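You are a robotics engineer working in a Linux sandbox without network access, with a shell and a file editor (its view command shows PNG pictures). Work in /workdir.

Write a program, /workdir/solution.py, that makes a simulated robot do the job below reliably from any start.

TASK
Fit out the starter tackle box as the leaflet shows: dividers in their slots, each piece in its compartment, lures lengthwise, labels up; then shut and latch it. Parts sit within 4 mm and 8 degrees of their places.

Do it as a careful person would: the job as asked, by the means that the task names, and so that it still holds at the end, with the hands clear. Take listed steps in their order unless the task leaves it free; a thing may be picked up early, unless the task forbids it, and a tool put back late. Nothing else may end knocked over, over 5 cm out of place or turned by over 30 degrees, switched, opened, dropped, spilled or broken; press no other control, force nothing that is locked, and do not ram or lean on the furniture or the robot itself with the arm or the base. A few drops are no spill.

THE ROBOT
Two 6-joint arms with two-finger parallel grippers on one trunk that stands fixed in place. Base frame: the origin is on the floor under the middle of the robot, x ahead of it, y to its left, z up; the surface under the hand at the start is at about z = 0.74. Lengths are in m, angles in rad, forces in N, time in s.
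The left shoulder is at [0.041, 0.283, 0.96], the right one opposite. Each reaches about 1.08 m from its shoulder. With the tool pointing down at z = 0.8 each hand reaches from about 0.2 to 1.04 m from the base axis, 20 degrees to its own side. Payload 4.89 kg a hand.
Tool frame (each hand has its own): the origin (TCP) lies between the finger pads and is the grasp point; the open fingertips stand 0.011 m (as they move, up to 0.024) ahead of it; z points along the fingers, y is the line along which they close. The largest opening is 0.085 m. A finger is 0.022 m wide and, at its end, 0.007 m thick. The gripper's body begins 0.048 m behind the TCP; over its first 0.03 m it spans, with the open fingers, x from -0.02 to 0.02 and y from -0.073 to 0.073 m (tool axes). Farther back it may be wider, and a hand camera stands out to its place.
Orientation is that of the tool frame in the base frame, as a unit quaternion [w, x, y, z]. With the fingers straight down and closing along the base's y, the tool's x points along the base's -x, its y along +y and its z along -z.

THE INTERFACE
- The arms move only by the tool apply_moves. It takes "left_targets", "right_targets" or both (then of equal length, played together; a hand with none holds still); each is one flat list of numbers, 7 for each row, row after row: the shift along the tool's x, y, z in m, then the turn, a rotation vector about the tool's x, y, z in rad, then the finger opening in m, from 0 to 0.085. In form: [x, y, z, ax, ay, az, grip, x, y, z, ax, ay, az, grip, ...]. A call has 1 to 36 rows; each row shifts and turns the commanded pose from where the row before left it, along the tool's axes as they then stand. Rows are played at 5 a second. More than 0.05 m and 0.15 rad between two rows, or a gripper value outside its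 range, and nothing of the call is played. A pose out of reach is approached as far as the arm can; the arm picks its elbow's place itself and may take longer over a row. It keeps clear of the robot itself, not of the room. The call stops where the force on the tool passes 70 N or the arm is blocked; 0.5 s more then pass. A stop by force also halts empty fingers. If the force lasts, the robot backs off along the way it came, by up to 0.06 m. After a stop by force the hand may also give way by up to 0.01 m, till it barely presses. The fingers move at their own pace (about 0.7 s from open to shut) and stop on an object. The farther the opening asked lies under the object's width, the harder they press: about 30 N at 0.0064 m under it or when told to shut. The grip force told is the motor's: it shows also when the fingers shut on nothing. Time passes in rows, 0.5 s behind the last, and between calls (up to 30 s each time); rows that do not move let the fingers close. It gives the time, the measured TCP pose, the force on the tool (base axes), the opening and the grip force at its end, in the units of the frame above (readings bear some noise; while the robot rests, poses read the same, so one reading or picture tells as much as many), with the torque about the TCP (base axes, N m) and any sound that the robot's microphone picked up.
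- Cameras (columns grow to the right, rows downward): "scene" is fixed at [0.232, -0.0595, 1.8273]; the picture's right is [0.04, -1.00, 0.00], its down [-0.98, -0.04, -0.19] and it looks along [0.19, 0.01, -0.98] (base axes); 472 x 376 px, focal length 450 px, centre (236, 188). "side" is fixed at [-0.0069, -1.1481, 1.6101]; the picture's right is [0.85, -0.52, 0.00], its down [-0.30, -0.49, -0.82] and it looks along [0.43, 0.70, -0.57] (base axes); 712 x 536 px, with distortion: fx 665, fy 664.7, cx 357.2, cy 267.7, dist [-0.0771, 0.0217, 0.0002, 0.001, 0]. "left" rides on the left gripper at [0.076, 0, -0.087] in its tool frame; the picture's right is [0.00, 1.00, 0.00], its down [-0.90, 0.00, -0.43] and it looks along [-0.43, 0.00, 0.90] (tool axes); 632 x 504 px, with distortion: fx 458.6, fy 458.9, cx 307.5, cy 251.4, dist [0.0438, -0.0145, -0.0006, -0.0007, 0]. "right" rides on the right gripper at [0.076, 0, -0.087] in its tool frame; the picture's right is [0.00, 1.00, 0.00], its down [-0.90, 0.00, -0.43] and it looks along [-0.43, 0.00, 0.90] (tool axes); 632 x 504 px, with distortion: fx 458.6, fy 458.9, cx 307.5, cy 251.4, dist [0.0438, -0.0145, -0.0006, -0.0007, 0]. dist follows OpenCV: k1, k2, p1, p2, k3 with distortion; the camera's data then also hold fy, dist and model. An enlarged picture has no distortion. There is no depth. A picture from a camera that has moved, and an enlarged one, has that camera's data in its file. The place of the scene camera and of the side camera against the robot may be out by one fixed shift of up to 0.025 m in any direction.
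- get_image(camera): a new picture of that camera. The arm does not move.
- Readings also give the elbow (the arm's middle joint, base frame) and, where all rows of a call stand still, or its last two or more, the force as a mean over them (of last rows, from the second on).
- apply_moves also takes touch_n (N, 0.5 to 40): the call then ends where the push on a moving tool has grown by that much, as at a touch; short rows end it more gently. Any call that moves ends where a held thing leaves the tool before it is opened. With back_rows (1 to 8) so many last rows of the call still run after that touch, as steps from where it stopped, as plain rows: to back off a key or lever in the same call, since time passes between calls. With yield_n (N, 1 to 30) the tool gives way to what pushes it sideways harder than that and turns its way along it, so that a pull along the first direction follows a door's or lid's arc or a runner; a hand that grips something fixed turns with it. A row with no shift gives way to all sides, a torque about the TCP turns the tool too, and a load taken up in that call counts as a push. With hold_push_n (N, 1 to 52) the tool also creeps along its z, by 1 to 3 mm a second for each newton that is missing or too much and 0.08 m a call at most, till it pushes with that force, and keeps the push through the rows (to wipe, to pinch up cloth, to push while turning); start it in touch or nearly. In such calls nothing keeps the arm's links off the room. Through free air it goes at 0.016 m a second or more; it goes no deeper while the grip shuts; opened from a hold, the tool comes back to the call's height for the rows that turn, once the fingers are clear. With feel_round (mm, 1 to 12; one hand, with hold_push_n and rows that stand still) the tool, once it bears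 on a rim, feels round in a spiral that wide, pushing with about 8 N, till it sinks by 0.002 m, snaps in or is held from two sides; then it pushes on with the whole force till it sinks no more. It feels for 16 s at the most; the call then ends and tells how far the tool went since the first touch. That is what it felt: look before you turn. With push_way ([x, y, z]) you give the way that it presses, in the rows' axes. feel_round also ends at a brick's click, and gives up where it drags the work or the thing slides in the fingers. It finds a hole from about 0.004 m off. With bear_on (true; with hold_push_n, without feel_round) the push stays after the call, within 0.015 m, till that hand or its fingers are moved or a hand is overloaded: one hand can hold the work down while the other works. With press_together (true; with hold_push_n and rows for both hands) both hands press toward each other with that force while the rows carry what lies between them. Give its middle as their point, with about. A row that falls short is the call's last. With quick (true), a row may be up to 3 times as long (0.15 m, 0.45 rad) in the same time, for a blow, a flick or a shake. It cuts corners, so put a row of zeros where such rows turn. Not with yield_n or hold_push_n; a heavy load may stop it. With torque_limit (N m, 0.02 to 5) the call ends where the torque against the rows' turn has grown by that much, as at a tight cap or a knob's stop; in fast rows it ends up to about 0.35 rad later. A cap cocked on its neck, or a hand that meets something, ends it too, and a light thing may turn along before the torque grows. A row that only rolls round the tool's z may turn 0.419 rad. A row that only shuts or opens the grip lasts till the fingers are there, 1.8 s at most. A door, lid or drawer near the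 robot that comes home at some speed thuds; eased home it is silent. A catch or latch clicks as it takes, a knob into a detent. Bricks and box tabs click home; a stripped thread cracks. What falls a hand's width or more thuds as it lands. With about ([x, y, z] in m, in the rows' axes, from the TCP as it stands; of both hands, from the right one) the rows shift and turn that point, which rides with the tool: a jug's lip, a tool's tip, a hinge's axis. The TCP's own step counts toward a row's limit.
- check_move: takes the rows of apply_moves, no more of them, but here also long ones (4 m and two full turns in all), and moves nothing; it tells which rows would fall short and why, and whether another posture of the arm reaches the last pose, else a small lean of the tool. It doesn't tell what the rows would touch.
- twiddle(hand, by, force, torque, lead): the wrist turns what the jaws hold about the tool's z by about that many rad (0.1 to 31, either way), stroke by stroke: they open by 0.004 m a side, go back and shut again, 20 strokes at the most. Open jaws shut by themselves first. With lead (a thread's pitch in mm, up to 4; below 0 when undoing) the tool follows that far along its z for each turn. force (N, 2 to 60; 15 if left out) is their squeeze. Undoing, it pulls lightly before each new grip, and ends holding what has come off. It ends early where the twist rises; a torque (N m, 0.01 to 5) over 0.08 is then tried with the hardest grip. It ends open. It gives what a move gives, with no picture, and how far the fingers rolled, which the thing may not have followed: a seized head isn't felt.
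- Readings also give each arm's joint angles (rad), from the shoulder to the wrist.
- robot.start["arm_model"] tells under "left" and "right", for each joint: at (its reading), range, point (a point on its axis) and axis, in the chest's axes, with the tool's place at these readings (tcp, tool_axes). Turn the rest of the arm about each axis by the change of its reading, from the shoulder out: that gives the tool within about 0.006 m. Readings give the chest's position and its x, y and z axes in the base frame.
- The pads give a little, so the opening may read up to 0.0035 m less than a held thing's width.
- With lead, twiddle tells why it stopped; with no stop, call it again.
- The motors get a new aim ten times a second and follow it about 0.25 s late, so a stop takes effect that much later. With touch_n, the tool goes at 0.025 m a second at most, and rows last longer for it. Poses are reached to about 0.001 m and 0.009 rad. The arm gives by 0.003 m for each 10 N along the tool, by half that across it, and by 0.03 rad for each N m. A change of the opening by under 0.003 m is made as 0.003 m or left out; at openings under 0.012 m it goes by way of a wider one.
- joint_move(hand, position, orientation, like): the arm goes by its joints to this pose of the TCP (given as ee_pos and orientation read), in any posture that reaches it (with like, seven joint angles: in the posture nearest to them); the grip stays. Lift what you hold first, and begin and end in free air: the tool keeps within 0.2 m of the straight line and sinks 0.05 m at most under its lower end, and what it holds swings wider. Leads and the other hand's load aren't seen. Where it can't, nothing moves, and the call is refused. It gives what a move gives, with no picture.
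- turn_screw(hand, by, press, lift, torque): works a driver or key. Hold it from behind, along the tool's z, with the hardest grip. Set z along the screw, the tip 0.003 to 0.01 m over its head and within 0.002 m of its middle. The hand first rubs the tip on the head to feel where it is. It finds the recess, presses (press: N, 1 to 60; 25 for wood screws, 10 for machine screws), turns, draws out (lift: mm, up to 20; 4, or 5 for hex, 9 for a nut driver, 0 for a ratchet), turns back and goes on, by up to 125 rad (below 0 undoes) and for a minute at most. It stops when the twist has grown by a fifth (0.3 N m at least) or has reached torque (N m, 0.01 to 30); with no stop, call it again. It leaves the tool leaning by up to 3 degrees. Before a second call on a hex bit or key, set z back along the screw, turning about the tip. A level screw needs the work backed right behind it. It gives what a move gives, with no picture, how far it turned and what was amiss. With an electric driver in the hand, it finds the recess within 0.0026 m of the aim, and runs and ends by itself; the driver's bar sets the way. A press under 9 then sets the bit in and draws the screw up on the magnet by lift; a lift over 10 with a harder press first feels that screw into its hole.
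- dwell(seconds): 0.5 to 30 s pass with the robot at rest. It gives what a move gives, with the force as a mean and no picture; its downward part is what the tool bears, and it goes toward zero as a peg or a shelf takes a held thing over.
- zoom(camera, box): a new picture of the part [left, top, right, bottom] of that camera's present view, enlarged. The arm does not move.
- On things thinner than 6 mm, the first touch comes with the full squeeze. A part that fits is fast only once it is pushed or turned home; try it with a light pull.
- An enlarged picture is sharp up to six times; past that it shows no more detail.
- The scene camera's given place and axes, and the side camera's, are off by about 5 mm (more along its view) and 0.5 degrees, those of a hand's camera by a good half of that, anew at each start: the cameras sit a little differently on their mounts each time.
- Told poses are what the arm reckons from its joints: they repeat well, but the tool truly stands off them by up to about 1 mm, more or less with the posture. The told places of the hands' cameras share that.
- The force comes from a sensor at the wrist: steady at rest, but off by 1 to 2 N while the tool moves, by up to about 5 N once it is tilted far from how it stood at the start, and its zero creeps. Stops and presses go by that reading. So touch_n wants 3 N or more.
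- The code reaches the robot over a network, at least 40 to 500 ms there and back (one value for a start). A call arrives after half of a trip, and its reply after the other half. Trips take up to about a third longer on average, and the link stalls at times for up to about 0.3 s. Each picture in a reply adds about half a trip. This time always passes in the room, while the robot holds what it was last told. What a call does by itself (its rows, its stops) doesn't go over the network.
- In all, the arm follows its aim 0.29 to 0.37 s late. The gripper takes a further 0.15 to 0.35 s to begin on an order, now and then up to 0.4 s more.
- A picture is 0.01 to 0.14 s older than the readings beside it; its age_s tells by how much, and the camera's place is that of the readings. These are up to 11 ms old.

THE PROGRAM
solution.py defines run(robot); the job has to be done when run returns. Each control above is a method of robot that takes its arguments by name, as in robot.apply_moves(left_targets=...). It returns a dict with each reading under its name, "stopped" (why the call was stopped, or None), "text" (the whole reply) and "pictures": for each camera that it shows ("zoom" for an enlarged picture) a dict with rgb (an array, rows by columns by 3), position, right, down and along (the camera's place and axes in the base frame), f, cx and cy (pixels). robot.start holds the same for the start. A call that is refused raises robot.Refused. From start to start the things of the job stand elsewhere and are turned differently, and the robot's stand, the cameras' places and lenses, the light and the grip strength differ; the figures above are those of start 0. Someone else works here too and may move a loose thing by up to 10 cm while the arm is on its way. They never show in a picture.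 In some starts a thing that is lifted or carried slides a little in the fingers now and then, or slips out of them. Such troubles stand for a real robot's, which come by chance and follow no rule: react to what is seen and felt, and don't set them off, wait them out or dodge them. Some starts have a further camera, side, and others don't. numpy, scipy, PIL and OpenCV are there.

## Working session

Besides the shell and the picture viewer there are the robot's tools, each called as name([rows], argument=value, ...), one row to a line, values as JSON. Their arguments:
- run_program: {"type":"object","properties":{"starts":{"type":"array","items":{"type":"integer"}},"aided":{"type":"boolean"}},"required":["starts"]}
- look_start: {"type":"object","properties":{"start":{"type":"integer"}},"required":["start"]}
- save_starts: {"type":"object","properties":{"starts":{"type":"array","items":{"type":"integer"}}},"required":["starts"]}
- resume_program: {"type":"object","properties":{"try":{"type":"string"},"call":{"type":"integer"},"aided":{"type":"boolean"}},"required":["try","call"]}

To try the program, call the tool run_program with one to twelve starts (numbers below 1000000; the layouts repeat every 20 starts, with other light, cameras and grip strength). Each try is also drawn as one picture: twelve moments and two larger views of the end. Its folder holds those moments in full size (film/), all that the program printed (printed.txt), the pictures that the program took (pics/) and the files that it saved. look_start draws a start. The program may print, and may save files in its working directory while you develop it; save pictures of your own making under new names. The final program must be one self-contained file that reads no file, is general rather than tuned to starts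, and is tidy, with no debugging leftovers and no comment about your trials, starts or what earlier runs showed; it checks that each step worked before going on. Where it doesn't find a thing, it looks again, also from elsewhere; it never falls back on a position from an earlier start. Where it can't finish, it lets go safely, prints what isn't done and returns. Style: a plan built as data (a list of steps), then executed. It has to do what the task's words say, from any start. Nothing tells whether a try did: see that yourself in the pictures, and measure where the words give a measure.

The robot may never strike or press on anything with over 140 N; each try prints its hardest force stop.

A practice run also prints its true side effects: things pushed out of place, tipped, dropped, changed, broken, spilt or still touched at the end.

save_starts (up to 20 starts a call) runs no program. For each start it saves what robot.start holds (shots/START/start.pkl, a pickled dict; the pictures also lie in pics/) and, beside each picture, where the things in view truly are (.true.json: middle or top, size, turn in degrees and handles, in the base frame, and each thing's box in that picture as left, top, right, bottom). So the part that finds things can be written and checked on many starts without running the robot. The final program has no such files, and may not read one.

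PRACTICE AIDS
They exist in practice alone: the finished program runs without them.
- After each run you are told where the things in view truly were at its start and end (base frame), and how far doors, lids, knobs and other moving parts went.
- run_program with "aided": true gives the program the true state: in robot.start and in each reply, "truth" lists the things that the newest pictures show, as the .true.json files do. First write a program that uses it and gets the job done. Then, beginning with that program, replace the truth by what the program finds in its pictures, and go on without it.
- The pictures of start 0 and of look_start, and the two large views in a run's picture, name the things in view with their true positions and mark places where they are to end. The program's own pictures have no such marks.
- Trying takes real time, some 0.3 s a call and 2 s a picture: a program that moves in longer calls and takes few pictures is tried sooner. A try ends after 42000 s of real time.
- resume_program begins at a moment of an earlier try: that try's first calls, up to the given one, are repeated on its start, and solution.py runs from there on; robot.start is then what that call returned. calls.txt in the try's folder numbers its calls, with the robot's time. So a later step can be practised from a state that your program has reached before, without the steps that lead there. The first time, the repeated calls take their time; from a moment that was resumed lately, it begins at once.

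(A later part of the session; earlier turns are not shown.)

```bash
cd /workdir && cat src/00_head.py src/50_plan.py
```

```text
"""Fit out the starter tackle box as its leaflet shows, then shut and latch it.

The job is the list PLAN at the end of the file. Everything is found with the
hand cameras, which are calibrated on the box before the work begins.

A tool pose is six numbers: x, y, z, lean about the base's x and y, and yaw.
Box axes: u to the right, v from the latch to the hinge, z up from the table.
"""
from collections import Counter, namedtuple
from itertools import cycle, product, takewhile

import cv2
import numpy as np
from scipy import ndimage
from scipy.optimize import least_squares
from scipy.spatial.transform import Rotation

HANDS = ("left", "right")
TABLE = 0.74
TABLE_DEPTH = 0.69
ALL_ROUND = np.arange(12) * np.pi / 6
UP = np.array([0.0, 0.0, 1.0])

# The box.
BOX_HALF = np.array([0.1125, 0.093])
RIM, FLOOR, WALL = 0.040, 0.004, 0.003
CHANNELS = {"front": -0.061, "middle": 0.0, "back": 0.061}
SLOTS = {1: -0.05475, 2: -0.01825, 3: 0.01825, 4: 0.05475}
HINGE = np.array([0.094, 0.042])
TAB_LENGTH, TAB_U = 0.199, 0.070
LID_OPEN = np.radians(136)
LATCH_HINGE = np.array([-0.096, 0.014])
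# The least force that raises one side of the box. Of the parts, only the sinker weighs as much.
BOX_LIFT = 1.9

# The leaflet on its stand, and the coloured marks on it (colour, depth behind
# the foot edge, offset to the left of its middle, height).
LEAFLET_WIDTH, LEAFLET_HEIGHT, LEAFLET_LEAN = 0.42, 0.305, np.radians(30)
LEAFLET_MARKS = (("blue", 0.113, 0.157, 0.201), ("pink", 0.077, 0.158, 0.137),
                 ("purple", 0.040, 0.139, 0.075), ("red", 0.077, 0.080, 0.138),
                 ("green", 0.077, -0.015, 0.137), ("yellow", 0.040, -0.041, 0.075))

# The rack of dividers, and a wooden bar that is only in the way.
RACK_HALF, RACK_PITCH, RACK_TOP, RACK_FLOOR = np.array([0.102, 0.035]), 0.034, 0.016, 0.005
BAR_HALF = np.array([0.060, 0.0175])

# The parts. The fingertips hold one `depth` under its top. A lure's width includes its hooks,
# so its body's `axis` is off the middle, and `hold` is how far toward its head the fingers
# take it so that they miss the ribs of unused slots. A tin's label bears a `ring`, and its
# `rims` are the radius and height of each edge and the colour above it. `relief` is how
# much it counts that the part is lighter than what lies round it. A shape with a `remedy`
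# stands in for a part that has fallen over, and tells what is done once that is picked.
Part = namedtuple("Part", "kind colours length width height depth hold axis ring relief rims remedy",
                  defaults=[0.0, 0.0, 0.0, 0.0, (), None])
HAND_OVER, SET_ASIDE = "hand over", "set aside"


def tin(colour, width, ring, *rims):
    return Part("tin", (colour,), width, width, rims[-1][1], 0.006, ring=ring,
                rims=tuple(rim if len(rim) == 3 else (*rim, colour) for rim in rims))


PIECES = {
    "leader spool": tin("blue", 0.044, 0.0154, (0.022, 0), (0.022, 0.0025, "white"), (0.022, 0.0155), (0.022, 0.018)),
    "bead jar": tin("pink", 0.042, 0.0144, (0.020, 0), (0.021, 0.020), (0.021, 0.029)),
    "hook tin": tin("yellow", 0.042, 0.0162, (0.020, 0, "cream"), (0.021, 0.013), (0.021, 0.020)),
    "green crankbait": Part("lure", ("green",), 0.073, 0.0275, 0.016, 0.013, hold=0.0055, axis=0.003),
    "purple crankbait": Part("lure", ("purple",), 0.073, 0.0275, 0.016, 0.013, hold=-0.0055, axis=0.003),
    "split shot tin": tin("dark", 0.042, 0.0162, (0.020, 0, "cream"), (0.021, 0.013), (0.021, 0.020)),
    "popper": Part("lure", ("white",), 0.092, 0.0256, 0.019, 0.016, axis=0.003),
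    "bobber": Part("ball", ("red", "white"), 0.0322, 0.030, 0.031, 0.021),
    "sinker": Part("ball", ("dark",), 0.0273, 0.025, 0.026, 0.0185),
}
DIVIDER = Part("divider", ("orange",), 0.057, 0.002, 0.035, 0.015)
# A divider whose face is turned up may glare.
GLARING = DIVIDER._replace(colours=("orange", "salmon"))
LID = Part("lid", ("white",), *2 * BOX_HALF, 0.004, 0.0)
DIVIDERS = [f"divider {number}" for number in range(1, 7)]
PARTS = {**PIECES, **dict.fromkeys(DIVIDERS, DIVIDER)}

# A lure's body, by the lure's length: places along it and half widths there, in mm.
LURE_BODIES = {0.073: ((-37.5, -34, -23.5, -10, 3.5, 19, 27, 30), (1.8, 3.3, 5.6, 8.6, 11.1, 10.1, 6.1, 3.1)),
               0.092: ((-46, -41, -19, 10, 29, 46, 48), (1.8, 3.4, 6.8, 10.2, 9.8, 8.5, 7.5))}

# Ranges of hue (degrees), saturation and lightness, with the table's colour as the standard.
COLOURS = {
    "wood": ((45, 80), (0.22, 0.52), (-0.9, 0.6)),
    "table": ((40, 80), (0.10, 0.70), (-1.7, 9)),
    "rim": ((80, 140), (0.08, 0.70), (-9, 9)),
    "rack": ((30, 67), (0.47, 9), (-9, -0.15)),
    "orange": ((32, 68), (0.75, 9), (-9, 9)),
    "salmon": ((25, 52), (0.60, 0.9), (-0.45, 9)),
    "overexposed orange": ((25, 75), (0.50, 9), (-0.45, 9)),
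    "olive": ((82, 135), (0.15, 0.70), (-9, -0.45)),
    "yellow": ((74, 91), (0.70, 9), (-9, 9)),
    "green": ((91, 145), (0.70, 9), (-1.2, 9)),
    "blue": ((205, 265), (0.18, 9), (-9, 9)),
    "purple": ((280, 322), (0.22, 9), (-9, 9)),
    "pink": ((323, 348), (0.25, 9), (-9, 9)),
    "red": ((352, 385), (0.60, 9), (-9, 9)),
    "dark": ((-999, 999), (-1, 0.19), (-9, -0.20)),
    "white": ((-999, 999), (-1, 0.19), (-0.15, 9)),
    "cream": ((-999, 999), (-1, 0.45), (-0.7, 9)),
}
# Typical tints: log red over green, and log green over blue.
TINTS = {"orange": (0.6, 1.0), "yellow": (0.2, 1.4), "green": (-0.3, 1.1), "blue": (-0.3, -0.6),
         "purple": (0.4, -0.5), "pink": (0.8, -0.4), "red": (1.4, 0.3), "dark": (0.03, 0.0),
         "white": (0.0, 0.0), "cream": (0.1, 0.15), "salmon": (0.6, 0.55)}
NEUTRAL = np.array([-0.15, -0.30])


class Trouble(Exception):
    """A step did not work out as planned."""


# ---------------------------------------------------------------- geometry

def wrap(angle):
    return (angle + np.pi) % (2 * np.pi) - np.pi


def unit(angle):
    return np.stack([np.cos(angle), np.sin(angle)], -1)


def turn(vector):
    return Rotation.from_rotvec(np.array(vector, float)).as_matrix()


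def spin(yaw):
    return turn([0, 0, yaw])


class Frame:
    """A place and a heading on the table, or on something `level` above it. Things that
    have fallen over have `axes` of their own."""

    def __init__(self, x, y, yaw, level=0.0, axes=None):
        self.xy, self.yaw, self.level = np.array([x, y], float), float(yaw), level
        self.origin = np.array([x, y, TABLE + level])
        self.axes = spin(yaw) if axes is None else axes

    def world(self, points):
        return self.origin + np.asarray(points, float) @ self.axes.T

    def local(self, points):
        return (np.asarray(points, float) - self.origin) @ self.axes

    def shifted(self, du, dv, dyaw=0.0, up=0.0):
        return Frame(*self.world([du, dv, 0])[:2], self.yaw + dyaw, self.level + up)

    def carried(self, start, end):
        """This frame, moved as the frame `start` is moved to `end`."""
        return frame_of(end.world(start.local(self.origin)), end.axes @ start.axes.T @ self.axes)

    def covers(self, points, half):
        return (abs(self.local(points)[..., :2]) < half).all(-1)

    @property
    def upright(self):
        return bool(self.axes[2, 2] > 0.98)


def frame_of(origin, axes):
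    return Frame(*origin[:2], np.arctan2(axes[1, 0], axes[0, 0]), origin[2] - TABLE, axes)


def centre_of(part, frame):
    return frame.world([0, 0, part.height / 2])


def frame_about(part, centre, axes):
    return frame_of(centre - axes[:, 2] * part.height / 2, axes)


def pose(point, yaw, lean=(0.0, 0.0)):
    """Tool pose; the wrist leans toward the level vector `lean`, by its length in rad."""
    return np.array([*point, -lean[1], lean[0], yaw], float)


def tool_axes(poses):
    poses = np.asarray(poses, float)
    zero = np.zeros(poses.shape[:-1])
    lean = turn(np.stack([poses[..., 3], poses[..., 4], zero], -1))
    return lean @ turn(np.stack([zero, zero, poses[..., 5]], -1)) * [-1, 1, -1]


def pose_of(point, axes):
    up = -axes[:, 2]
    tilt = np.arctan2(np.hypot(up[0], up[1]), up[2])
    lean = tilt * unit(np.arctan2(up[1], up[0]))
    level = turn([lean[1], -lean[0], 0]) @ axes
    return pose(point, np.arctan2(-level[1, 0], -level[0, 0]), lean)


def moved(tool, shift):
    return tool + np.r_[shift, 0, 0, 0]


def backed(tool, distance):
    """The pose drawn back along its fingers."""
    return moved(tool, -distance * tool_axes(tool)[:, 2])


def finger_tip(opening):
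    """How far the fingertips stand ahead of the TCP."""
    return 0.0237 - 0.0127 * (opening / 0.085) ** 2.8


def between(waypoints, step=0.048, swing=0.145):
    """Poses along straight lines through the waypoints, the first one left out."""
    poses = []
    for a, b in zip(waypoints, waypoints[1:]):
        size = max(np.linalg.norm((b - a)[:3]) / step, np.linalg.norm((b - a)[3:]) / swing)
        count = int(np.ceil(size - 1e-6))
        poses += [a + (b - a) * k / count for k in range(1, count + 1)]
    return np.array(poses or [waypoints[-1]])


# ---------------------------------------------------------------- the plan

def slot(channel, number):
    return SLOTS[number], CHANNELS[channel], np.pi / 2


def compartment(channel, left, right):
    """The middle between two slots; 0 and 5 are the side walls."""
    ends = {0: WALL - BOX_HALF[0] - 0.001, **SLOTS, 5: BOX_HALF[0] - WALL + 0.001}
    return (ends[left] + ends[right]) / 2, CHANNELS[channel], 0.0


PLACES = {
    "divider 1": slot("back", 1), "divider 2": slot("back", 4),
    "divider 3": slot("middle", 1), "divider 4": slot("middle", 3),
    "divider 5": slot("front", 2), "divider 6": slot("front", 4),
    "leader spool": compartment("back", 0, 1), "split shot tin": compartment("back", 4, 5),
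    "bead jar": compartment("middle", 0, 1), "hook tin": compartment("front", 4, 5),
    "popper": compartment("back", 1, 4), "green crankbait": compartment("middle", 3, 5),
    "purple crankbait": compartment("front", 0, 2),
    "bobber": compartment("middle", 1, 3), "sinker": compartment("front", 2, 4),
}

Step = namedtuple("Step", "action arguments", defaults=[()])
TRIES, ROUNDS = 9, 3
# No step is begun after this many seconds.
PATIENCE = 9000

# Stage after stage; within a stage the order is free, so a step that fails comes again later.
PLAN = [
    [Step("survey")],
    [Step("calibrate", (hand,)) for hand in HANDS],
    [Step("take_stock")],
    [Step("stow", (name,)) for name in DIVIDERS],
    [Step("stow", (name,)) for name in PLACES if name in PIECES],
    [Step("restore_dividers")],
    # Stowing a piece that is in its place only checks it once more.
    [Step("stow", (name,)) for name in reversed(PLACES) if name in PIECES],
    [Step("shut_lid")],
    [Step("latch")],
]


def describe(step):
    return " ".join([step.action.replace("_", " "), *step.arguments])


def run(robot):
    job = Job(robot)
    for number, steps in enumerate(PLAN):
        for _ in range(ROUNDS):
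            steps = [step for step in steps if not job.attempt(step)]
        if steps:
            undone = dict.fromkeys(map(describe, sum(PLAN[number + 1:], steps)))
            print("Not done:", ", ".join(undone))
            return
    job.let_go()
    print("The box is fitted out, shut and latched.")
```

```bash
cd /workdir && cat src/44_job.py
```

```text
# ---------------------------------------------------------------- picking parts up

class Picking(LidWork):
    """`grasp` tells what a hand holds, and `load` how that was picked. `misses` lists the
    grasps and checks that have failed on parts as they lie now."""

    def __init__(self, robot):
        super().__init__(robot)
        self.grasp = self.load = None
        self.misses = []

    def ways(self, name):
        return ways_to_hold(self.parts[name], self.seen[name])

    def over(self, grasp, rise):
        """A pose on the way out from a grasp: straight off the part first, then straight up."""
        shape, frame = self.ways(grasp.name)[grasp.way]
        off = rise if shape.kind == "divider" else min(rise, shape.depth + 0.004)
        tool = grasp_pose(shape, frame, grasp.turn, grasp.lean)
        return unwound(grasp.hand, moved(tool, off * frame.axes[:, 2] + (rise - off) * UP))

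    # ------------------------------------------------------------ choosing a grasp

    def room(self, hand, poses, blocks, opening, partner=None):
        """How clear the hand is in all the poses, of things and of its own limits."""
        partner = PARK[other_hand(hand)] if partner is None else partner
        gap = self.arms.clearance(hand, poses, blocks, opening, partner).min()
        return min(gap, 0.02, 0.13 * arm_shape(hand, poses)[0].min())

    def partner(self, grasp):
        """Where the other hand is during a grasp."""
        return fork_track(self.box, grasp.fork, [grasp.lid])[0][0] if grasp.fork else PARK[other_hand(grasp.hand)]

    def gets_to(self, grasp):
        """Whether there is a way to a grasp from the hand's parking place."""
        return bool(self.arms.route(grasp.hand, self.over(grasp, HOVER), self.blocks(lid=grasp.lid),
                                    self.opening(grasp), self.partner(grasp), PARK[grasp.hand]))

    def grips_wall(self, tool, opening):
        """Whether a wall of the box is between the fingertips."""
        span = np.outer(np.linspace(-0.5, 0.5, 40), [0, opening, 0]) + [0, 0, finger_tip(opening) - 0.004]
        return gap_to_blocks(tool[:3] + span @ tool_axes(tool).T, wall_blocks(self.box)) < 0

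    def grasp_room(self, grasp, opening=None):
        """How clear the hand is on its way down to a part, by default with the least opening.
        There is none at all if the part would be lifted against something, or a wall be gripped."""
        name, hand, frame = grasp.name, grasp.hand, self.seen[grasp.name]
        opening, partner = opening or self.openings(grasp)[-1], self.partner(grasp)
        poses = np.array([self.over(grasp, rise) for rise in (0, 0.035, HOVER)])
        rising = placed(load_shape(PARTS[name], frame, poses[0]), stacked(poses[0], *np.linspace(0.01, HOVER, 5)))
        overhead = [block for block in self.blocks(lid=grasp.lid) if block.name in ("lid", "leaflet")]
        if min(gap_to_block(rising, block).min() for block in overhead) < 0.002:
            return -1.0
        if self.box.covers(frame.origin, BOX_HALF + 0.03) and self.grips_wall(poses[0], opening):
            return -1.0
        # Beside a wall of the box the fingers may pass more closely.
        if self.box.covers(frame.origin, BOX_HALF + 0.01):
            return 0.002 + self.room(hand, poses, self.solids(name, "table", lid=grasp.lid), opening, partner)
        left_out = name, "table", "rack" if self.in_rack(frame) else None
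        return self.room(hand, poses, self.blocks(*left_out, lid=grasp.lid), opening, partner)

    def openings(self, grasp):
        """Openings for the way down to a part, from the usual one to the least."""
        shape, frame = self.ways(grasp.name)[grasp.way]
        return np.linspace(open_width(shape), shape.width + (0.004 if self.in_box(frame) else 0.008), 4)

    def opening(self, grasp):
        """The widest opening that leaves ample room, or nearly as much as the least one does."""
        wanted = min(0.009, self.grasp_room(grasp) - 0.001)
        return next(opening for opening in self.openings(grasp) if self.grasp_room(grasp, opening) >= wanted)

    def release_rooms(self, grasp):
        """How clear the hand is over the part's place, for each turn that it may have there."""
        part, rooms = PARTS[grasp.name], {}
        blocks = self.blocks(grasp.name, "table", "box", "latch", lid=LID_OPEN)
        for turn_by in place_turns(part, grasp.turn, grasp.lean):
            tool = grasp_pose(part, self.place(grasp.name), turn_by, grasp.lean)
            rooms[turn_by] = self.room(grasp.hand, stacked(tool, 0.025, 0.05, 0.11), blocks, release_width(part))
        return rooms

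    def placing_grasps(self, name):
        """The grasps with which a part can be put into its place, and their merits."""
        options = []
        for hand, lean in product(HANDS, LEANS):
            grasps = [Grasp(name, hand, turn_by, lean) for turn_by in grasp_turns(PARTS[name])]
            rooms = [max(self.release_rooms(grasp).values(), default=0) for grasp in grasps[:2]]
            options += [(room - 0.07 * abs(lean), grasp) for grasp, room in zip(grasps, cycle(rooms)) if room > 0.002]
        return options

    def best_grasp(self, options, least_room):
        """The best option with that much room, if any; the other hand holds the lid away if it must."""
        for angle in (None, *np.radians([60, 45, 30])):
            grasps = options
            if angle:
                forks = {hand: self.forks([other_hand(hand)], angle)[:4] for hand in HANDS}
                grasps = [(merit, grasp._replace(fork=fork, lid=angle))
                          for merit, grasp in options for fork in forks[grasp.hand]]
            rated = [(self.grasp_room(grasp), merit, grasp) for merit, grasp in grasps]
            rated.sort(key=lambda entry: -entry[0] - entry[1])
            for grasp in [grasp for room, _, grasp in rated if room > least_room][:8]:
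                if self.gets_to(grasp):
                    return grasp
        return None

    def passing_grasps(self, name, able):
        """The grasps that merely lift a part, and their merits; the hands `able` can place it."""
        options = []
        for way, (shape, frame) in enumerate(self.ways(name)):
            merit = -0.02 * way - 0.12 * abs(frame.axes[2, 1])
            for hand, lean, turn_by in product(HANDS, LEANS, grasp_turns(shape)):
                placer = hand if shape.remedy == SET_ASIDE else other_hand(hand)
                grasp = Grasp(name, hand, turn_by, lean, way)
                options.append((merit + 0.04 * (placer in able) - 0.07 * abs(lean), grasp))
        return options

    def choose_grasp(self, name, least_rooms):
        """A grasp that takes a part to its place, or else one that only lifts it; else None."""
        shape, frame = self.ways(name)[0]
        placing = self.placing_grasps(name)
        passing = self.passing_grasps(name, {grasp.hand for _, grasp in placing})
        for options, least_room in product((passing,) if shape.remedy else (placing, passing), least_rooms):
            options = [(merit - 0.01 * frame.xy[1] * mirror(grasp.hand)[1] - 0.02 * self.misses.count(grasp[:5]), grasp)
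                       for merit, grasp in options]
            grasp = self.best_grasp(options, least_room)
            if grasp:
                return grasp
        return None

    # ------------------------------------------------------------ taking hold

    def aim_at(self, grasp, reach):
        """Corrects the pose of an upright part from where the hand is, unless the box's walls
        are in the way. One that has fallen, or been searched for twice, need not show from here."""
        name, before = grasp.name, self.seen[grasp.name]
        if not before.upright or self.in_box(before):
            return
        excused = name in self.fallen or self.searches[name] > 1
        if not self.locate(name, [self.picture(grasp.hand)], before, reach) and not excused:
            self.arms.line(grasp.hand, self.over(grasp, HOVER))
            if name in DIVIDERS and name not in self.last_seen:
                self.seek_rack()
            self.lose(name, self.seen[name])
            raise Trouble(f"the {name} is no longer where it was")
        if abs(wrap(self.seen[name].yaw - before.yaw)) > 0.5 and PARTS[name].kind == "lure":
            raise Trouble(f"the {name} lies the other way round")

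    def close_in(self, grasp):
        """Brings the open fingers to just over a part. A divider shows best from the side."""
        hand, (shape, frame) = grasp.hand, self.ways(grasp.name)[grasp.way]
        down, offsets = self.over(grasp, 0), product((-0.03, 0), (0.03, -0.03)) if shape.kind == "divider" else ()
        lookout = self.first_clear(hand, [moved(down, tool_axes(down) @ [*offset, -HOVER]) for offset in offsets])
        self.go(hand, self.over(grasp, HOVER) if lookout is None else lookout, grip=self.opening(grasp))
        self.aim_at(grasp, 0.014)
        top = max(shape.height + 0.006, (RIM + 0.004 - frame.level) * self.in_box(frame), 0.015)
        above = top - tip_height(shape)
        self.arms.line(hand, self.over(grasp, 0.05), self.over(grasp, above), rest=2)
        if shape.kind != "divider":
            self.aim_at(grasp, 0.005)
            self.arms.line(hand, self.over(grasp, above))

    def take_hold(self, grasp, shape):
        """Lowers the fingers round a part and shuts them; tells whether they are on it."""
        arms, hand, down = self.arms, grasp.hand, self.over(grasp, 0)
        opening, slack = arms.grip[hand], 0.006 if shape.kind in ("plate", "wheel", "pinch") else 0.002
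        stopped = arms.line(hand, self.over(grasp, shape.depth + 0.004), down, step=0.005, touch_n=4)
        if stopped and arms.aim[hand][2] > down[2] + slack:
            return False
        arms.set_grip(hand, shut_width(shape))
        if arms.holds(hand) and arms.gap(hand) < shape.width + 0.004:
            return True
        arms.set_grip(hand, opening)
        return False

    def lift_free(self, grasp, shape, unloaded):
        """Lifts a part a little. If the force tells that the box comes along, it sets that down again."""
        arms, hand, off = self.arms, grasp.hand, self.over(grasp, shape.depth + 0.004)
        arms.line(hand, off, self.over(grasp, 0.025), step=0.008)
        if shape.kind != "ball" and self.in_box(self.seen[grasp.name]) and arms.weigh(hand) > unloaded + BOX_LIFT:
            arms.line(hand, off, self.over(grasp, 0), step=0.005, touch_n=8)
            arms.set_grip(hand, self.opening(grasp))
            return False
        return True

    def pick(self, grasp):
        arms, name, hand = self.arms, grasp.name, grasp.hand
        if grasp.fork:
            self.hold_lid(grasp.lid, grasp.fork)
        self.park(other_hand(hand))
        self.close_in(grasp)
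        (shape, _), frame, unloaded = self.ways(name)[grasp.way], self.seen[name], arms.weigh(hand)
        held, tool = self.take_hold(grasp, shape), arms.measured(hand)
        held = held and self.lift_free(grasp, shape, unloaded)
        arms.line(hand, self.over(grasp, HOVER), step=0.02 if arms.holds(hand) else 0.012, rest=1)
        if held and arms.holds(hand):
            self.lose(name, frame)
            # In the box a divider shows too little to be held exactly enough for its slot.
            roughly = shape.kind == "divider" and self.in_box(frame)
            self.take_load(grasp, Load(shape._replace(remedy=SET_ASIDE) if roughly else shape, frame, tool))
            self.lay_lid_back()
            return
        if shape.remedy or not held:
            self.misses.append(grasp[:5])
        # A divider that slips in the rack most likely stands there still.
        in_slot = held and name in DIVIDERS and frame.upright and self.in_rack(frame)
        self.lose(name, frame, fallen=not in_slot)
        if in_slot:
            self.seen[name] = frame
        raise Trouble(f"the {name} has not come along" if held else f"the fingers missed the {name}")

    def forget_misses(self, name):
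        self.misses = [miss for miss in self.misses if miss[0] != name]

    def take_load(self, grasp, load):
        self.grasp, self.load = grasp, load
        self.arms.load[grasp.hand] = load_shape(PARTS[grasp.name], load.frame, load.tool)

    def forget_load(self):
        self.arms.load[self.grasp.hand] = NO_LOAD
        self.forget_misses(self.grasp.name)
        self.grasp = self.load = None

    def check_load(self):
        """Notes it if the part is no longer between the fingers."""
        if self.grasp and not self.arms.holds(self.grasp.hand):
            name, hand = self.grasp[:2]
            below = Frame(*self.arms.aim[hand][:2], self.arms.aim[hand][5])
            self.lose(name, below.shifted(0, 0, 0, self.ground(below)), fallen=True)
            self.forget_load()
            raise Trouble(f"the {name} has slipped out")

    def free_spots(self):
        """Places on the table that are well clear of everything, from its middle outward."""
        points = self.table[0].world(grid(*self.table[1] - 0.07, 0.03, 0.02)).reshape(-1, 3)
        points = points[gap_to_blocks(points[:, None], self.blocks("table")) > 0.075]
        return sorted(points[:, :2], key=lambda point: np.hypot(point[0] - 0.5, point[1]))[:60]

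    def set_aside(self):
        """Sets the held part down on a free spot, and sees how it has come to lie."""
        (name, hand, turn_by, lean), shape = self.grasp[:4], self.load.shape
        self.park(other_hand(hand))
        for spot, yaw in product(self.free_spots(), ALL_ROUND[::3]):
            frame = Frame(*spot, yaw)
            above, _, down = poses = stacked(unwound(hand, grasp_pose(shape, frame, turn_by, lean)), 0.06, 0.03, 0)
            room = self.room(hand, poses, self.blocks("table"), release_width(shape))
            if room > 0.015 and self.first_clear(hand, [above]) is not None:
                self.go(hand, above)
                self.check_load()
                self.arms.line(hand, down, step=0.005, touch_n=4)
                self.arms.set_grip(hand, release_width(shape))
                self.forget_load()
                self.arms.rise(hand, 0.05, step=0.012)
                self.fallen.discard(name)
                self.lose(name, frame, fallen=bool(shape.remedy))
                self.examine(name, frame)
                return
        raise Trouble(f"there is no free spot for the {name}")

    # ------------------------------------------------------------ turning a fallen part up

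    def choose_meeting(self, point):
        """The other hand's grasp, and the poses of both hands as it takes the held part over at a point."""
        name, giver = self.grasp[:2]
        part, taker, blocks = PARTS[name], other_hand(giver), self.blocks()
        options = [(merit, grasp) for merit, grasp in self.placing_grasps(name) if grasp.hand == taker]
        lean = max(options)[1].lean if options else 0
        best = (0.004, None)
        for frame in meeting_frames(part, taker, point):
            give = unwound(giver, carried(self.load.tool, self.load.frame, frame))
            poses = between([PARK[giver], give, backed(give, 0.06)], 0.03, 0.1)
            giving = self.room(giver, poses, blocks, self.arms.gap(giver))
            for turn_by in grasp_turns(part) if giving > best[0] else ():
                take = grasp_pose(part, frame, turn_by, lean)
                poses = np.array([backed(take, distance) for distance in (0, 0.04, 0.08)])
                taking = self.room(taker, poses, blocks, open_width(part), give)
                merit = min(giving, taking) - 0.0005 * (np.hypot(*give[3:5]) ** 2 + np.hypot(*take[3:5]) ** 2)
                if merit > best[0]:
                    best = merit, (Grasp(name, taker, turn_by, lean), frame, give, take)
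        return best[1]

    def see_held_divider(self, frame):
        """Where the divider between the two hands truly is."""
        pictures = [self.picture(hand) for hand in HANDS]
        found = polish(pictures, GLARING, fit_part(pictures, GLARING, frame, LOOSE)[0], LOOSE)
        return found if rating_of(pictures, GLARING, found) > 0.45 else frame

    def hand_over(self):
        """The other hand takes the held part by its top, if the hands can meet."""
        arms, (name, giver) = self.arms, self.grasp[:2]
        arms.load[giver] = NO_LOAD
        self.load = self.load._replace(shape=self.load.shape._replace(remedy=SET_ASIDE))
        meeting = next(filter(None, map(self.choose_meeting, MEETINGS)), None)
        if meeting is None:
            return
        grasp, frame, give, take = meeting
        part, taker = PARTS[name], grasp.hand
        self.park(taker)
        self.go(giver, give)
        self.go(taker, backed(take, 0.08), grip=open_width(part))
        self.check_load()
        if part is DIVIDER:
            frame = self.see_held_divider(frame)
        take = grasp_pose(part, frame, grasp.turn, grasp.lean)
        take[5] = arms.aim[taker][5] + wrap(take[5] - arms.aim[taker][5])
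        arms.line(taker, backed(take, 0.06))
        if arms.line(taker, backed(take, 0.025), step=0.012) or arms.line(taker, take, step=0.005, touch_n=4):
            arms.line(taker, backed(take, 0.08), step=0.012)
            raise Trouble(f"the {taker} hand met something beside the {name}")
        arms.set_grip(taker, shut_width(part))
        if not arms.holds(taker):
            arms.line(taker, backed(take, 0.08), step=0.012)
            raise Trouble(f"the {taker} hand has not got the {name}")
        arms.set_grip(giver, min(0.085, arms.gap(giver) + 0.02))
        arms.line(giver, backed(arms.aim[giver], 0.06), step=0.012)
        # A tin is not held exactly enough now to go straight into its compartment.
        self.take_load(grasp, Load(part if name in DIVIDERS else part._replace(remedy=SET_ASIDE), frame, take))
        self.park(giver)
```

```bash
cd /workdir && cat src/40_bench.py
```

```text
# ---------------------------------------------------------------- looking

class Bench:
    """What is known of the table, and the ways of looking at it. Parts that are `fallen`
    may lie any way up."""

    def __init__(self, robot):
        self.robot, self.arms = robot, Arms(robot)
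        self.fix = {hand: np.zeros(6) for hand in HANDS}
        self.wood = dict.fromkeys(HANDS)
        self.table = self.leaflet = self.box = self.rack = self.bar = None
        self.lid, self.fork = LID_OPEN, None
        self.parts, self.seen, self.last_seen, self.overview = dict(PARTS), {}, {}, {}
        self.fallen, self.searches = set(), Counter()

    def blocks(self, *left_out, lid=None):
        """Everything that the arms have to keep clear of."""
        blocks = room_blocks(self.table[0].xy[0] - self.table[1][0]) + leaflet_blocks(self.leaflet)
        blocks += box_blocks(self.box, self.lid if lid is None else lid)
        blocks += [upright_block("rack", frame, [*-half, 0], [*half, RACK_TOP])
                   for frame, half in ((self.rack, RACK_HALF), (self.bar, BAR_HALF)) if frame]
        blocks += [part_block(name, frame) for name, frame in self.seen.items()
                   if name in self.fallen or not self.in_box(frame)]
        return [block for block in blocks if block.name not in left_out]

    def solids(self, *left_out, lid=None):
        """The same, with the box open: its walls and what is in it."""
        inside = [part_block(name, frame) for name, frame in self.seen.items() if name not in left_out]
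        return self.blocks("box", *left_out, *self.seen, lid=lid) + wall_blocks(self.box) + inside

    def in_box(self, frame):
        return bool(self.box.covers(frame.origin, BOX_HALF))

    def in_rack(self, frame):
        return bool(self.rack and self.rack.covers(frame.origin, RACK_HALF))

    def ground(self, frame):
        """How high over the table a thing lies at that place."""
        return RACK_TOP if self.in_rack(frame) else FLOOR if self.in_box(frame) else 0.0

    def place(self, name):
        u, v, yaw = PLACES[name]
        return self.box.shifted(u, v, yaw, FLOOR)

    def lose(self, name, frame, fallen=False):
        self.seen.pop(name, None)
        self.last_seen[name] = frame
        if fallen:
            self.fallen.add(name)

    # ------------------------------------------------------------ getting about

    def go(self, hand, goal, grip=None, rest=2, near=0.02):
        """Takes a clear way to the goal; if there is none from here, it parks and sets the fingers first."""
        def way_to(tool):
            return self.arms.route(hand, tool, self.blocks(), max(self.arms.gap(hand), grip or 0))

        way = way_to(goal)
        if way is None:
            self.arms.travel(hand, way_to(PARK[hand]), grip, 4, near)
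            way = way_to(goal)
        self.arms.travel(hand, way, grip, rest, near)

    def park(self, hand):
        busy = self.fork and self.fork.hand == hand
        if not busy and np.linalg.norm((self.arms.aim[hand] - PARK[hand])[:3]) > 0.02:
            self.go(hand, PARK[hand], rest=0)

    def first_clear(self, hand, poses, opening=None):
        """The first of the poses that the hand can get to, if any."""
        blocks = self.blocks()
        return next((tool for tool in poses if self.arms.clearance(hand, tool, blocks, opening)[0] > 0.003
                     and self.arms.route(hand, tool, blocks, opening)), None)

    def free_hands(self, point):
        """The hands that don't hold the lid, the nearer one first."""
        hands = [hand for hand in HANDS if not (self.fork and self.fork.hand == hand)]
        return sorted(hands, key=lambda hand: np.linalg.norm(self.arms.aim[hand][:3] - point))

    # ------------------------------------------------------------ taking pictures

    def picture(self, hand):
        arms = self.arms
        return Picture(self.robot.get_image(camera=hand)["pictures"][hand], arms.measured(hand),
                       arms.gap(hand), self.fix[hand], arms.load[hand], self.wood[hand])

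    def in_sight(self, point, tool):
        """Whether the camera sees the point past the leaflet and the open lid."""
        camera = tool[:3] + tool_axes(tool) @ CAMERA_AT
        line = np.c_[point + np.linspace(0.2, 1, 20)[:, None] * (camera - point), np.full(20, 0.015)]
        return all(gap_to_block(line, block) > 0 for block in self.blocks()
                   if block.name == "leaflet" or (block.name == "lid" and self.lid))

    def view(self, point, distance, pitch=0.3, turn_by=0.0, hand=None, yaw=None):
        """A picture of a point from the clear side that is nearest to `turn_by` off `yaw`,
        or else off the hand's own yaw."""
        for hand in [hand] if hand else self.free_hands(point):
            self.park(other_hand(hand))
            grip = None if self.arms.holds(hand) else 0.085
            swings = [way * (turn_by + more) for more in (0, 0.5, 1, 1.6, 2.4, 3.1) for way in (1, -1)]
            heading = self.arms.aim[hand][5] if yaw is None else yaw
            views = (looking_at(point, distance + farther, heading + swing, max(pitch, slant))
                     for farther, slant in ((0, 0), (0.03, 0.45), (0.08, 0.7), (0.1, 0.95)) for swing in swings)
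            tool = self.first_clear(hand, (tool for tool in views if self.in_sight(point, tool)), opening=grip)
            if tool is not None:
                self.go(hand, tool, grip=grip, near=0.1)
                return self.picture(hand)
        raise Trouble("there is no place to look from")

    def views_of(self, point, distance, pitch, yaws):
        return [self.view(point, distance, pitch, yaw=yaw) for yaw in yaws]

    def views_of_table(self):
        """Each hand's pictures of its half of the table."""
        arms, pictures = self.arms, {hand: [] for hand in HANDS}
        for hand in HANDS if self.box else ():
            self.park(hand)
        for x, *sides, lean in SURVEY:
            paths = {}
            for hand, y in zip(HANDS, sides):
                goal = unwound(hand, pose([x, y, SURVEY_HEIGHT], 0, (lean, 0)))
                risen = moved(arms.aim[hand], [0, 0, SURVEY_HEIGHT - arms.aim[hand][2]])
                paths[hand] = between([arms.aim[hand], risen, goal])
            arms.play(paths, dict.fromkeys(HANDS, 0.085), rest=1)
            for hand in HANDS:
                pictures[hand].append(self.picture(hand))
        return pictures

    def views_under_lid(self):
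        return self.views_of(self.box.world([0, 0.17, 0]), 0.32, 0.8, self.box.yaw - ALL_ROUND[:7:3])

    def mask(self, pictures, *names):
        """Masks out the leaflet, the lid and the things named."""
        for picture, block in product(pictures, self.solids()):
            if block.name in ("leaflet", "lid", *names):
                picture.cover(block, 0.003 if block.name in DIVIDERS else 0.006)
        return pictures

    def hidden(self, picture, points):
        """Which points the rack or the box's walls hide from a picture."""
        def channel(spots):
            return np.round(self.box.local(spots)[..., 1] / CHANNELS["back"] + 2) * self.box.covers(spots, BOX_HALF)

        height = points[..., 2] - TABLE
        behind_rack = self.rack.covers(picture.slide(points, TABLE + RACK_TOP), RACK_HALF - 0.001)
        behind_wall = channel(points) != channel(picture.slide(points, TABLE + RIM))
        return (behind_rack & (height < RACK_TOP - 0.002)) | (behind_wall & (height < RIM))

    def chart(self, pictures):
        """A plan of the table top, to look for things that have no known place."""
        for picture in self.mask(pictures, "latch", *DIVIDERS):
            picture.cover(upright_block("hinge", self.box, [-0.115, *HINGE], [0.115, *HINGE + 0.01]), 0.004)
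        chart = Chart(pictures, self.table[0].xy, self.table[1] + 0.03)
        chart.wanted = self.table[0].covers(chart.points, self.table[1] - 0.01)
        for name, frame in self.seen.items():
            if name in PIECES:
                chart.rule_out(frame, footprint(name) + 0.008)
        return chart

    # ------------------------------------------------------------ the first look round

    def survey(self):
        """Finds the table, the leaflet and the box, and learns how each camera sees the table's wood."""
        self.overview = self.views_of_table()
        chart = Chart(sum(self.overview.values(), []), step=0.004)
        (leaflet, leaflet_score), (box, box_score) = find_leaflet(chart), find_box(chart)
        if leaflet_score < 0.2 or box_score < 0.5:
            raise Trouble("the box or its leaflet is not in sight")
        self.table, self.leaflet, self.box = find_table(chart), leaflet, box
        top = self.table[0].world(grid(*self.table[1] - 0.03, 0.01, 0))
        for hand, pictures in self.overview.items():
            samples = [picture.sample(top) for picture in self.mask(pictures)]
            self.wood[hand] = table_colour(np.concatenate([logs[free] for logs, free in samples]))
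            for picture in pictures:
                picture.balance(self.wood[hand])

    def take_stock(self):
        """Notes where the parts are."""
        pictures = sum(self.overview.values(), [])
        self.note(self.chart(pictures))
        if self.rack is None or len(self.seen) < len(PARTS):
            self.note(self.chart(pictures + self.views_under_lid()))
        if self.rack is None:
            self.overview = self.views_of_table()
            raise Trouble("the rack is not in sight")

    def note(self, chart):
        """Notes the things that the chart shows and that have no known place yet."""
        if self.rack is None:
            rack, score = find_wooden(chart, RACK_HALF)
            if score > 0.2:
                self.rack = rack
                self.seen.update({name: rack.shifted((k - 2.5) * RACK_PITCH, 0, np.pi / 2, RACK_FLOOR)
                                  for k, name in enumerate(DIVIDERS)})
        for name, part in PIECES.items():
            frame, score = (None, 0) if name in self.seen else find_part(chart, part)
            if score > 0.3:
                showing = [picture for picture in chart.pictures if picture.sample(frame.origin[None])[1][0]]
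                if part.kind == "lure" and showing:
                    frame, _ = fit_upright(showing, part, frame, 0.012)
                self.seen[name] = frame
                chart.rule_out(frame, footprint(name) + 0.008)
        if self.rack and self.bar is None:
            chart.rule_out(self.rack, RACK_HALF + 0.04)
            bar, score = find_wooden(chart, BAR_HALF)
            self.bar = bar if score > 0.3 else None

    def calibrate(self, hand):
        self.park(other_hand(hand))
        views = [pose(self.box.world([*-0.02 * unit(yaw), 0.15]), self.box.yaw + yaw)
                 for yaw in np.arange(4) * np.pi / 2]
        views = sorted((unwound(hand, view) for view in views), key=lambda view: view[5])
        views.insert(2, moved(views[1], spin(views[1][5]) @ [0, 0.05, 0.10]))
        pictures = []
        for view in views:
            view = self.first_clear(hand, [view, moved(view, [0, 0, 0.04])])
            if view is not None:
                self.go(hand, view, grip=0.085)
                pictures.append(self.picture(hand))
        fix, box, agreeing = calibrate(pictures, self.box)
        if agreeing < 0.7:
            self.seek_box(hand)
            raise Trouble(f"the {hand} camera's views of the box do not agree")
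        self.fix[hand], self.box = fix, box
        for picture in self.overview[hand]:
            picture.correct(fix)

    # ------------------------------------------------------------ keeping track of box and rack

    def take_along(self, is_inside, start, end):
        """Moves the parts in the box, or in the rack, from one frame to another."""
        for name, frame in self.seen.items():
            if is_inside(frame):
                self.seen[name] = frame.carried(start, end)

    def move_box(self, box):
        self.take_along(self.in_box, self.box, box)
        self.box = box

    def move_rack(self, rack):
        self.take_along(self.in_rack, self.rack, rack)
        self.rack = rack

    def seek_rack(self):
        """Finds the rack anew in case it has been moved."""
        chart = Chart([self.view(self.rack.origin, 0.46, 0.1)], self.rack.xy, (0.25, 0.25))
        rack, score = find_wooden(chart, RACK_HALF)
        if score > 0.3 and np.linalg.norm(rack.xy - self.rack.xy) > 0.012:
            self.move_rack(rack.shifted(0, 0, np.pi * (np.cos(rack.yaw - self.rack.yaw) < 0)))

    def follow_box(self, picture, reach=0.005):
        """Updates the box's pose from a picture, if that shows it near where it was."""
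        box = fit_box(picture, self.box, reach) if self.lid else fit_shut_box(picture, self.box, reach)
        if box:
            self.move_box(box)
        return box is not None

    def seek_box(self, hand):
        """Finds the box roughly after it has been moved."""
        chart = Chart([self.view(self.box.origin, 0.46, 0.1, hand=hand)], self.box.xy, (0.3, 0.3))
        box, score = find_box(chart, self.box.yaw + np.arange(-1, 1, 0.03))
        if score > 0.5:
            self.move_box(box)

    def check_box(self, hand, reach=0.005):
        """Updates the box's pose, from where the hand is if it can; gives the picture that shows it."""
        picture = self.picture(hand)
        return picture if self.follow_box(picture, reach) else self.look_at_box(hand)

    def look_at_box(self, hand=None):
        """Finds the box anew from above; gives the picture that shows it."""
        for attempt in range(4):
            from_latch = None if self.lid else self.box.yaw + np.pi / 2
            picture = self.view(self.box.world([0, -0.01, 0]), 0.28, 0.3, 0.6 * (attempt % 2), hand, from_latch)
            if self.follow_box(picture, 0.012) and self.follow_box(picture, 0.003):
                return picture
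            if attempt == 1:
                self.seek_box(hand)
        raise Trouble("the box does not look as it should")

    # ------------------------------------------------------------ keeping track of the parts

    def locate(self, name, pictures, frame, reach):
        """Notes a part's pose if the pictures show it upright near `frame`."""
        part = self.parts[name]
        found = recognise(pictures, shaded(part) if name in PIECES and self.in_box(frame) else part, frame, reach)
        if found and name in DIVIDERS and name not in self.last_seen:
            self.move_rack(self.rack.carried(frame, found))
        if found:
            self.seen[name] = found
        return found is not None

    def examine_upright(self, name, frame):
        part, pictures = self.parts[name], []
        for turn_by in (0.0, 1.6, 1.6):
            pictures.append(self.view(centre_of(part, frame), 0.25, 0.1, turn_by))
            if self.in_box(frame) and not self.follow_box(pictures[-1]):
                self.look_at_box()
            enough = part.kind == "tin" or len(pictures) > 1
            if enough and self.locate(name, pictures[-2:], frame, 0.014):
                return True
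        return False

    def examine_all_round(self, name, frame):
        if self.in_box(frame):
            self.look_at_box()
        pictures = self.views_of(frame.origin, 0.24, 0.3 if self.in_box(frame) else 0.6, frame.yaw + ALL_ROUND[1::3])
        for picture in pictures:
            picture.hides = self.hidden
        if name in PIECES:
            solids = self.solids("leaflet", "lid", "latch")
            self.parts[name], found = fit_fallen(self.mask(pictures), self.parts[name], frame, solids, self.ground)
        else:
            lump = carve(self.mask(pictures, "latch", *DIVIDERS), GLARING, frame)
            found = len(lump) > 100 and fit_divider(pictures, lump, self.ground(Frame(*lump.mean(0)[:2], 0)))
        if found:
            self.seen[name] = found
        return bool(found)

    def examine(self, name, frame):
        """Looks closely at a place from several sides, and notes the part if it is there."""
        frame = Frame(*frame.xy, frame.yaw, self.ground(frame))
        if name in DIVIDERS or name in self.fallen:
            return self.examine_all_round(name, frame)
        return self.examine_upright(name, frame)

    def pick_out(self, name, pictures):
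        """Examines the likeliest places for a part in the pictures until it is found."""
        chart, looks = self.chart(pictures), [PARTS[name]]
        if name in self.fallen and PARTS[name].kind == "tin":
            looks += [PARTS[name]._replace(colours=(colour,)) for colour in ("white", "dark")]
        for _ in range(3):
            frame, score = max((find_part(chart, look) for look in looks), key=lambda match: match[1])
            if score < 0.25:
                break
            if self.examine(name, frame):
                return True
            chart.rule_out(frame, footprint(name) + 0.008)
        return False

    def search(self, name):
        """Finds a part that is not where it was: near that place first, then everywhere."""
        self.searches[name] += 1
        last = self.last_seen.get(name)
        halves = [self.box.shifted(u, 0) for u in (-0.055, 0.055)] * (name in self.fallen and name in PIECES)
        if last:
            near = [last] + [half for half in halves if np.linalg.norm(half.xy - last.xy) < 0.2]
            if any(self.examine(name, frame) for frame in near):
                return
            if self.pick_out(name, self.views_of(last.origin, 0.38, 0.15, ALL_ROUND[:4:3])):
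                return
        if not (self.pick_out(name, sum(self.views_of_table().values(), []))
                or self.pick_out(name, self.views_under_lid())):
            self.fallen.add(name)
            raise Trouble(f"the {name} is nowhere to be seen")
```

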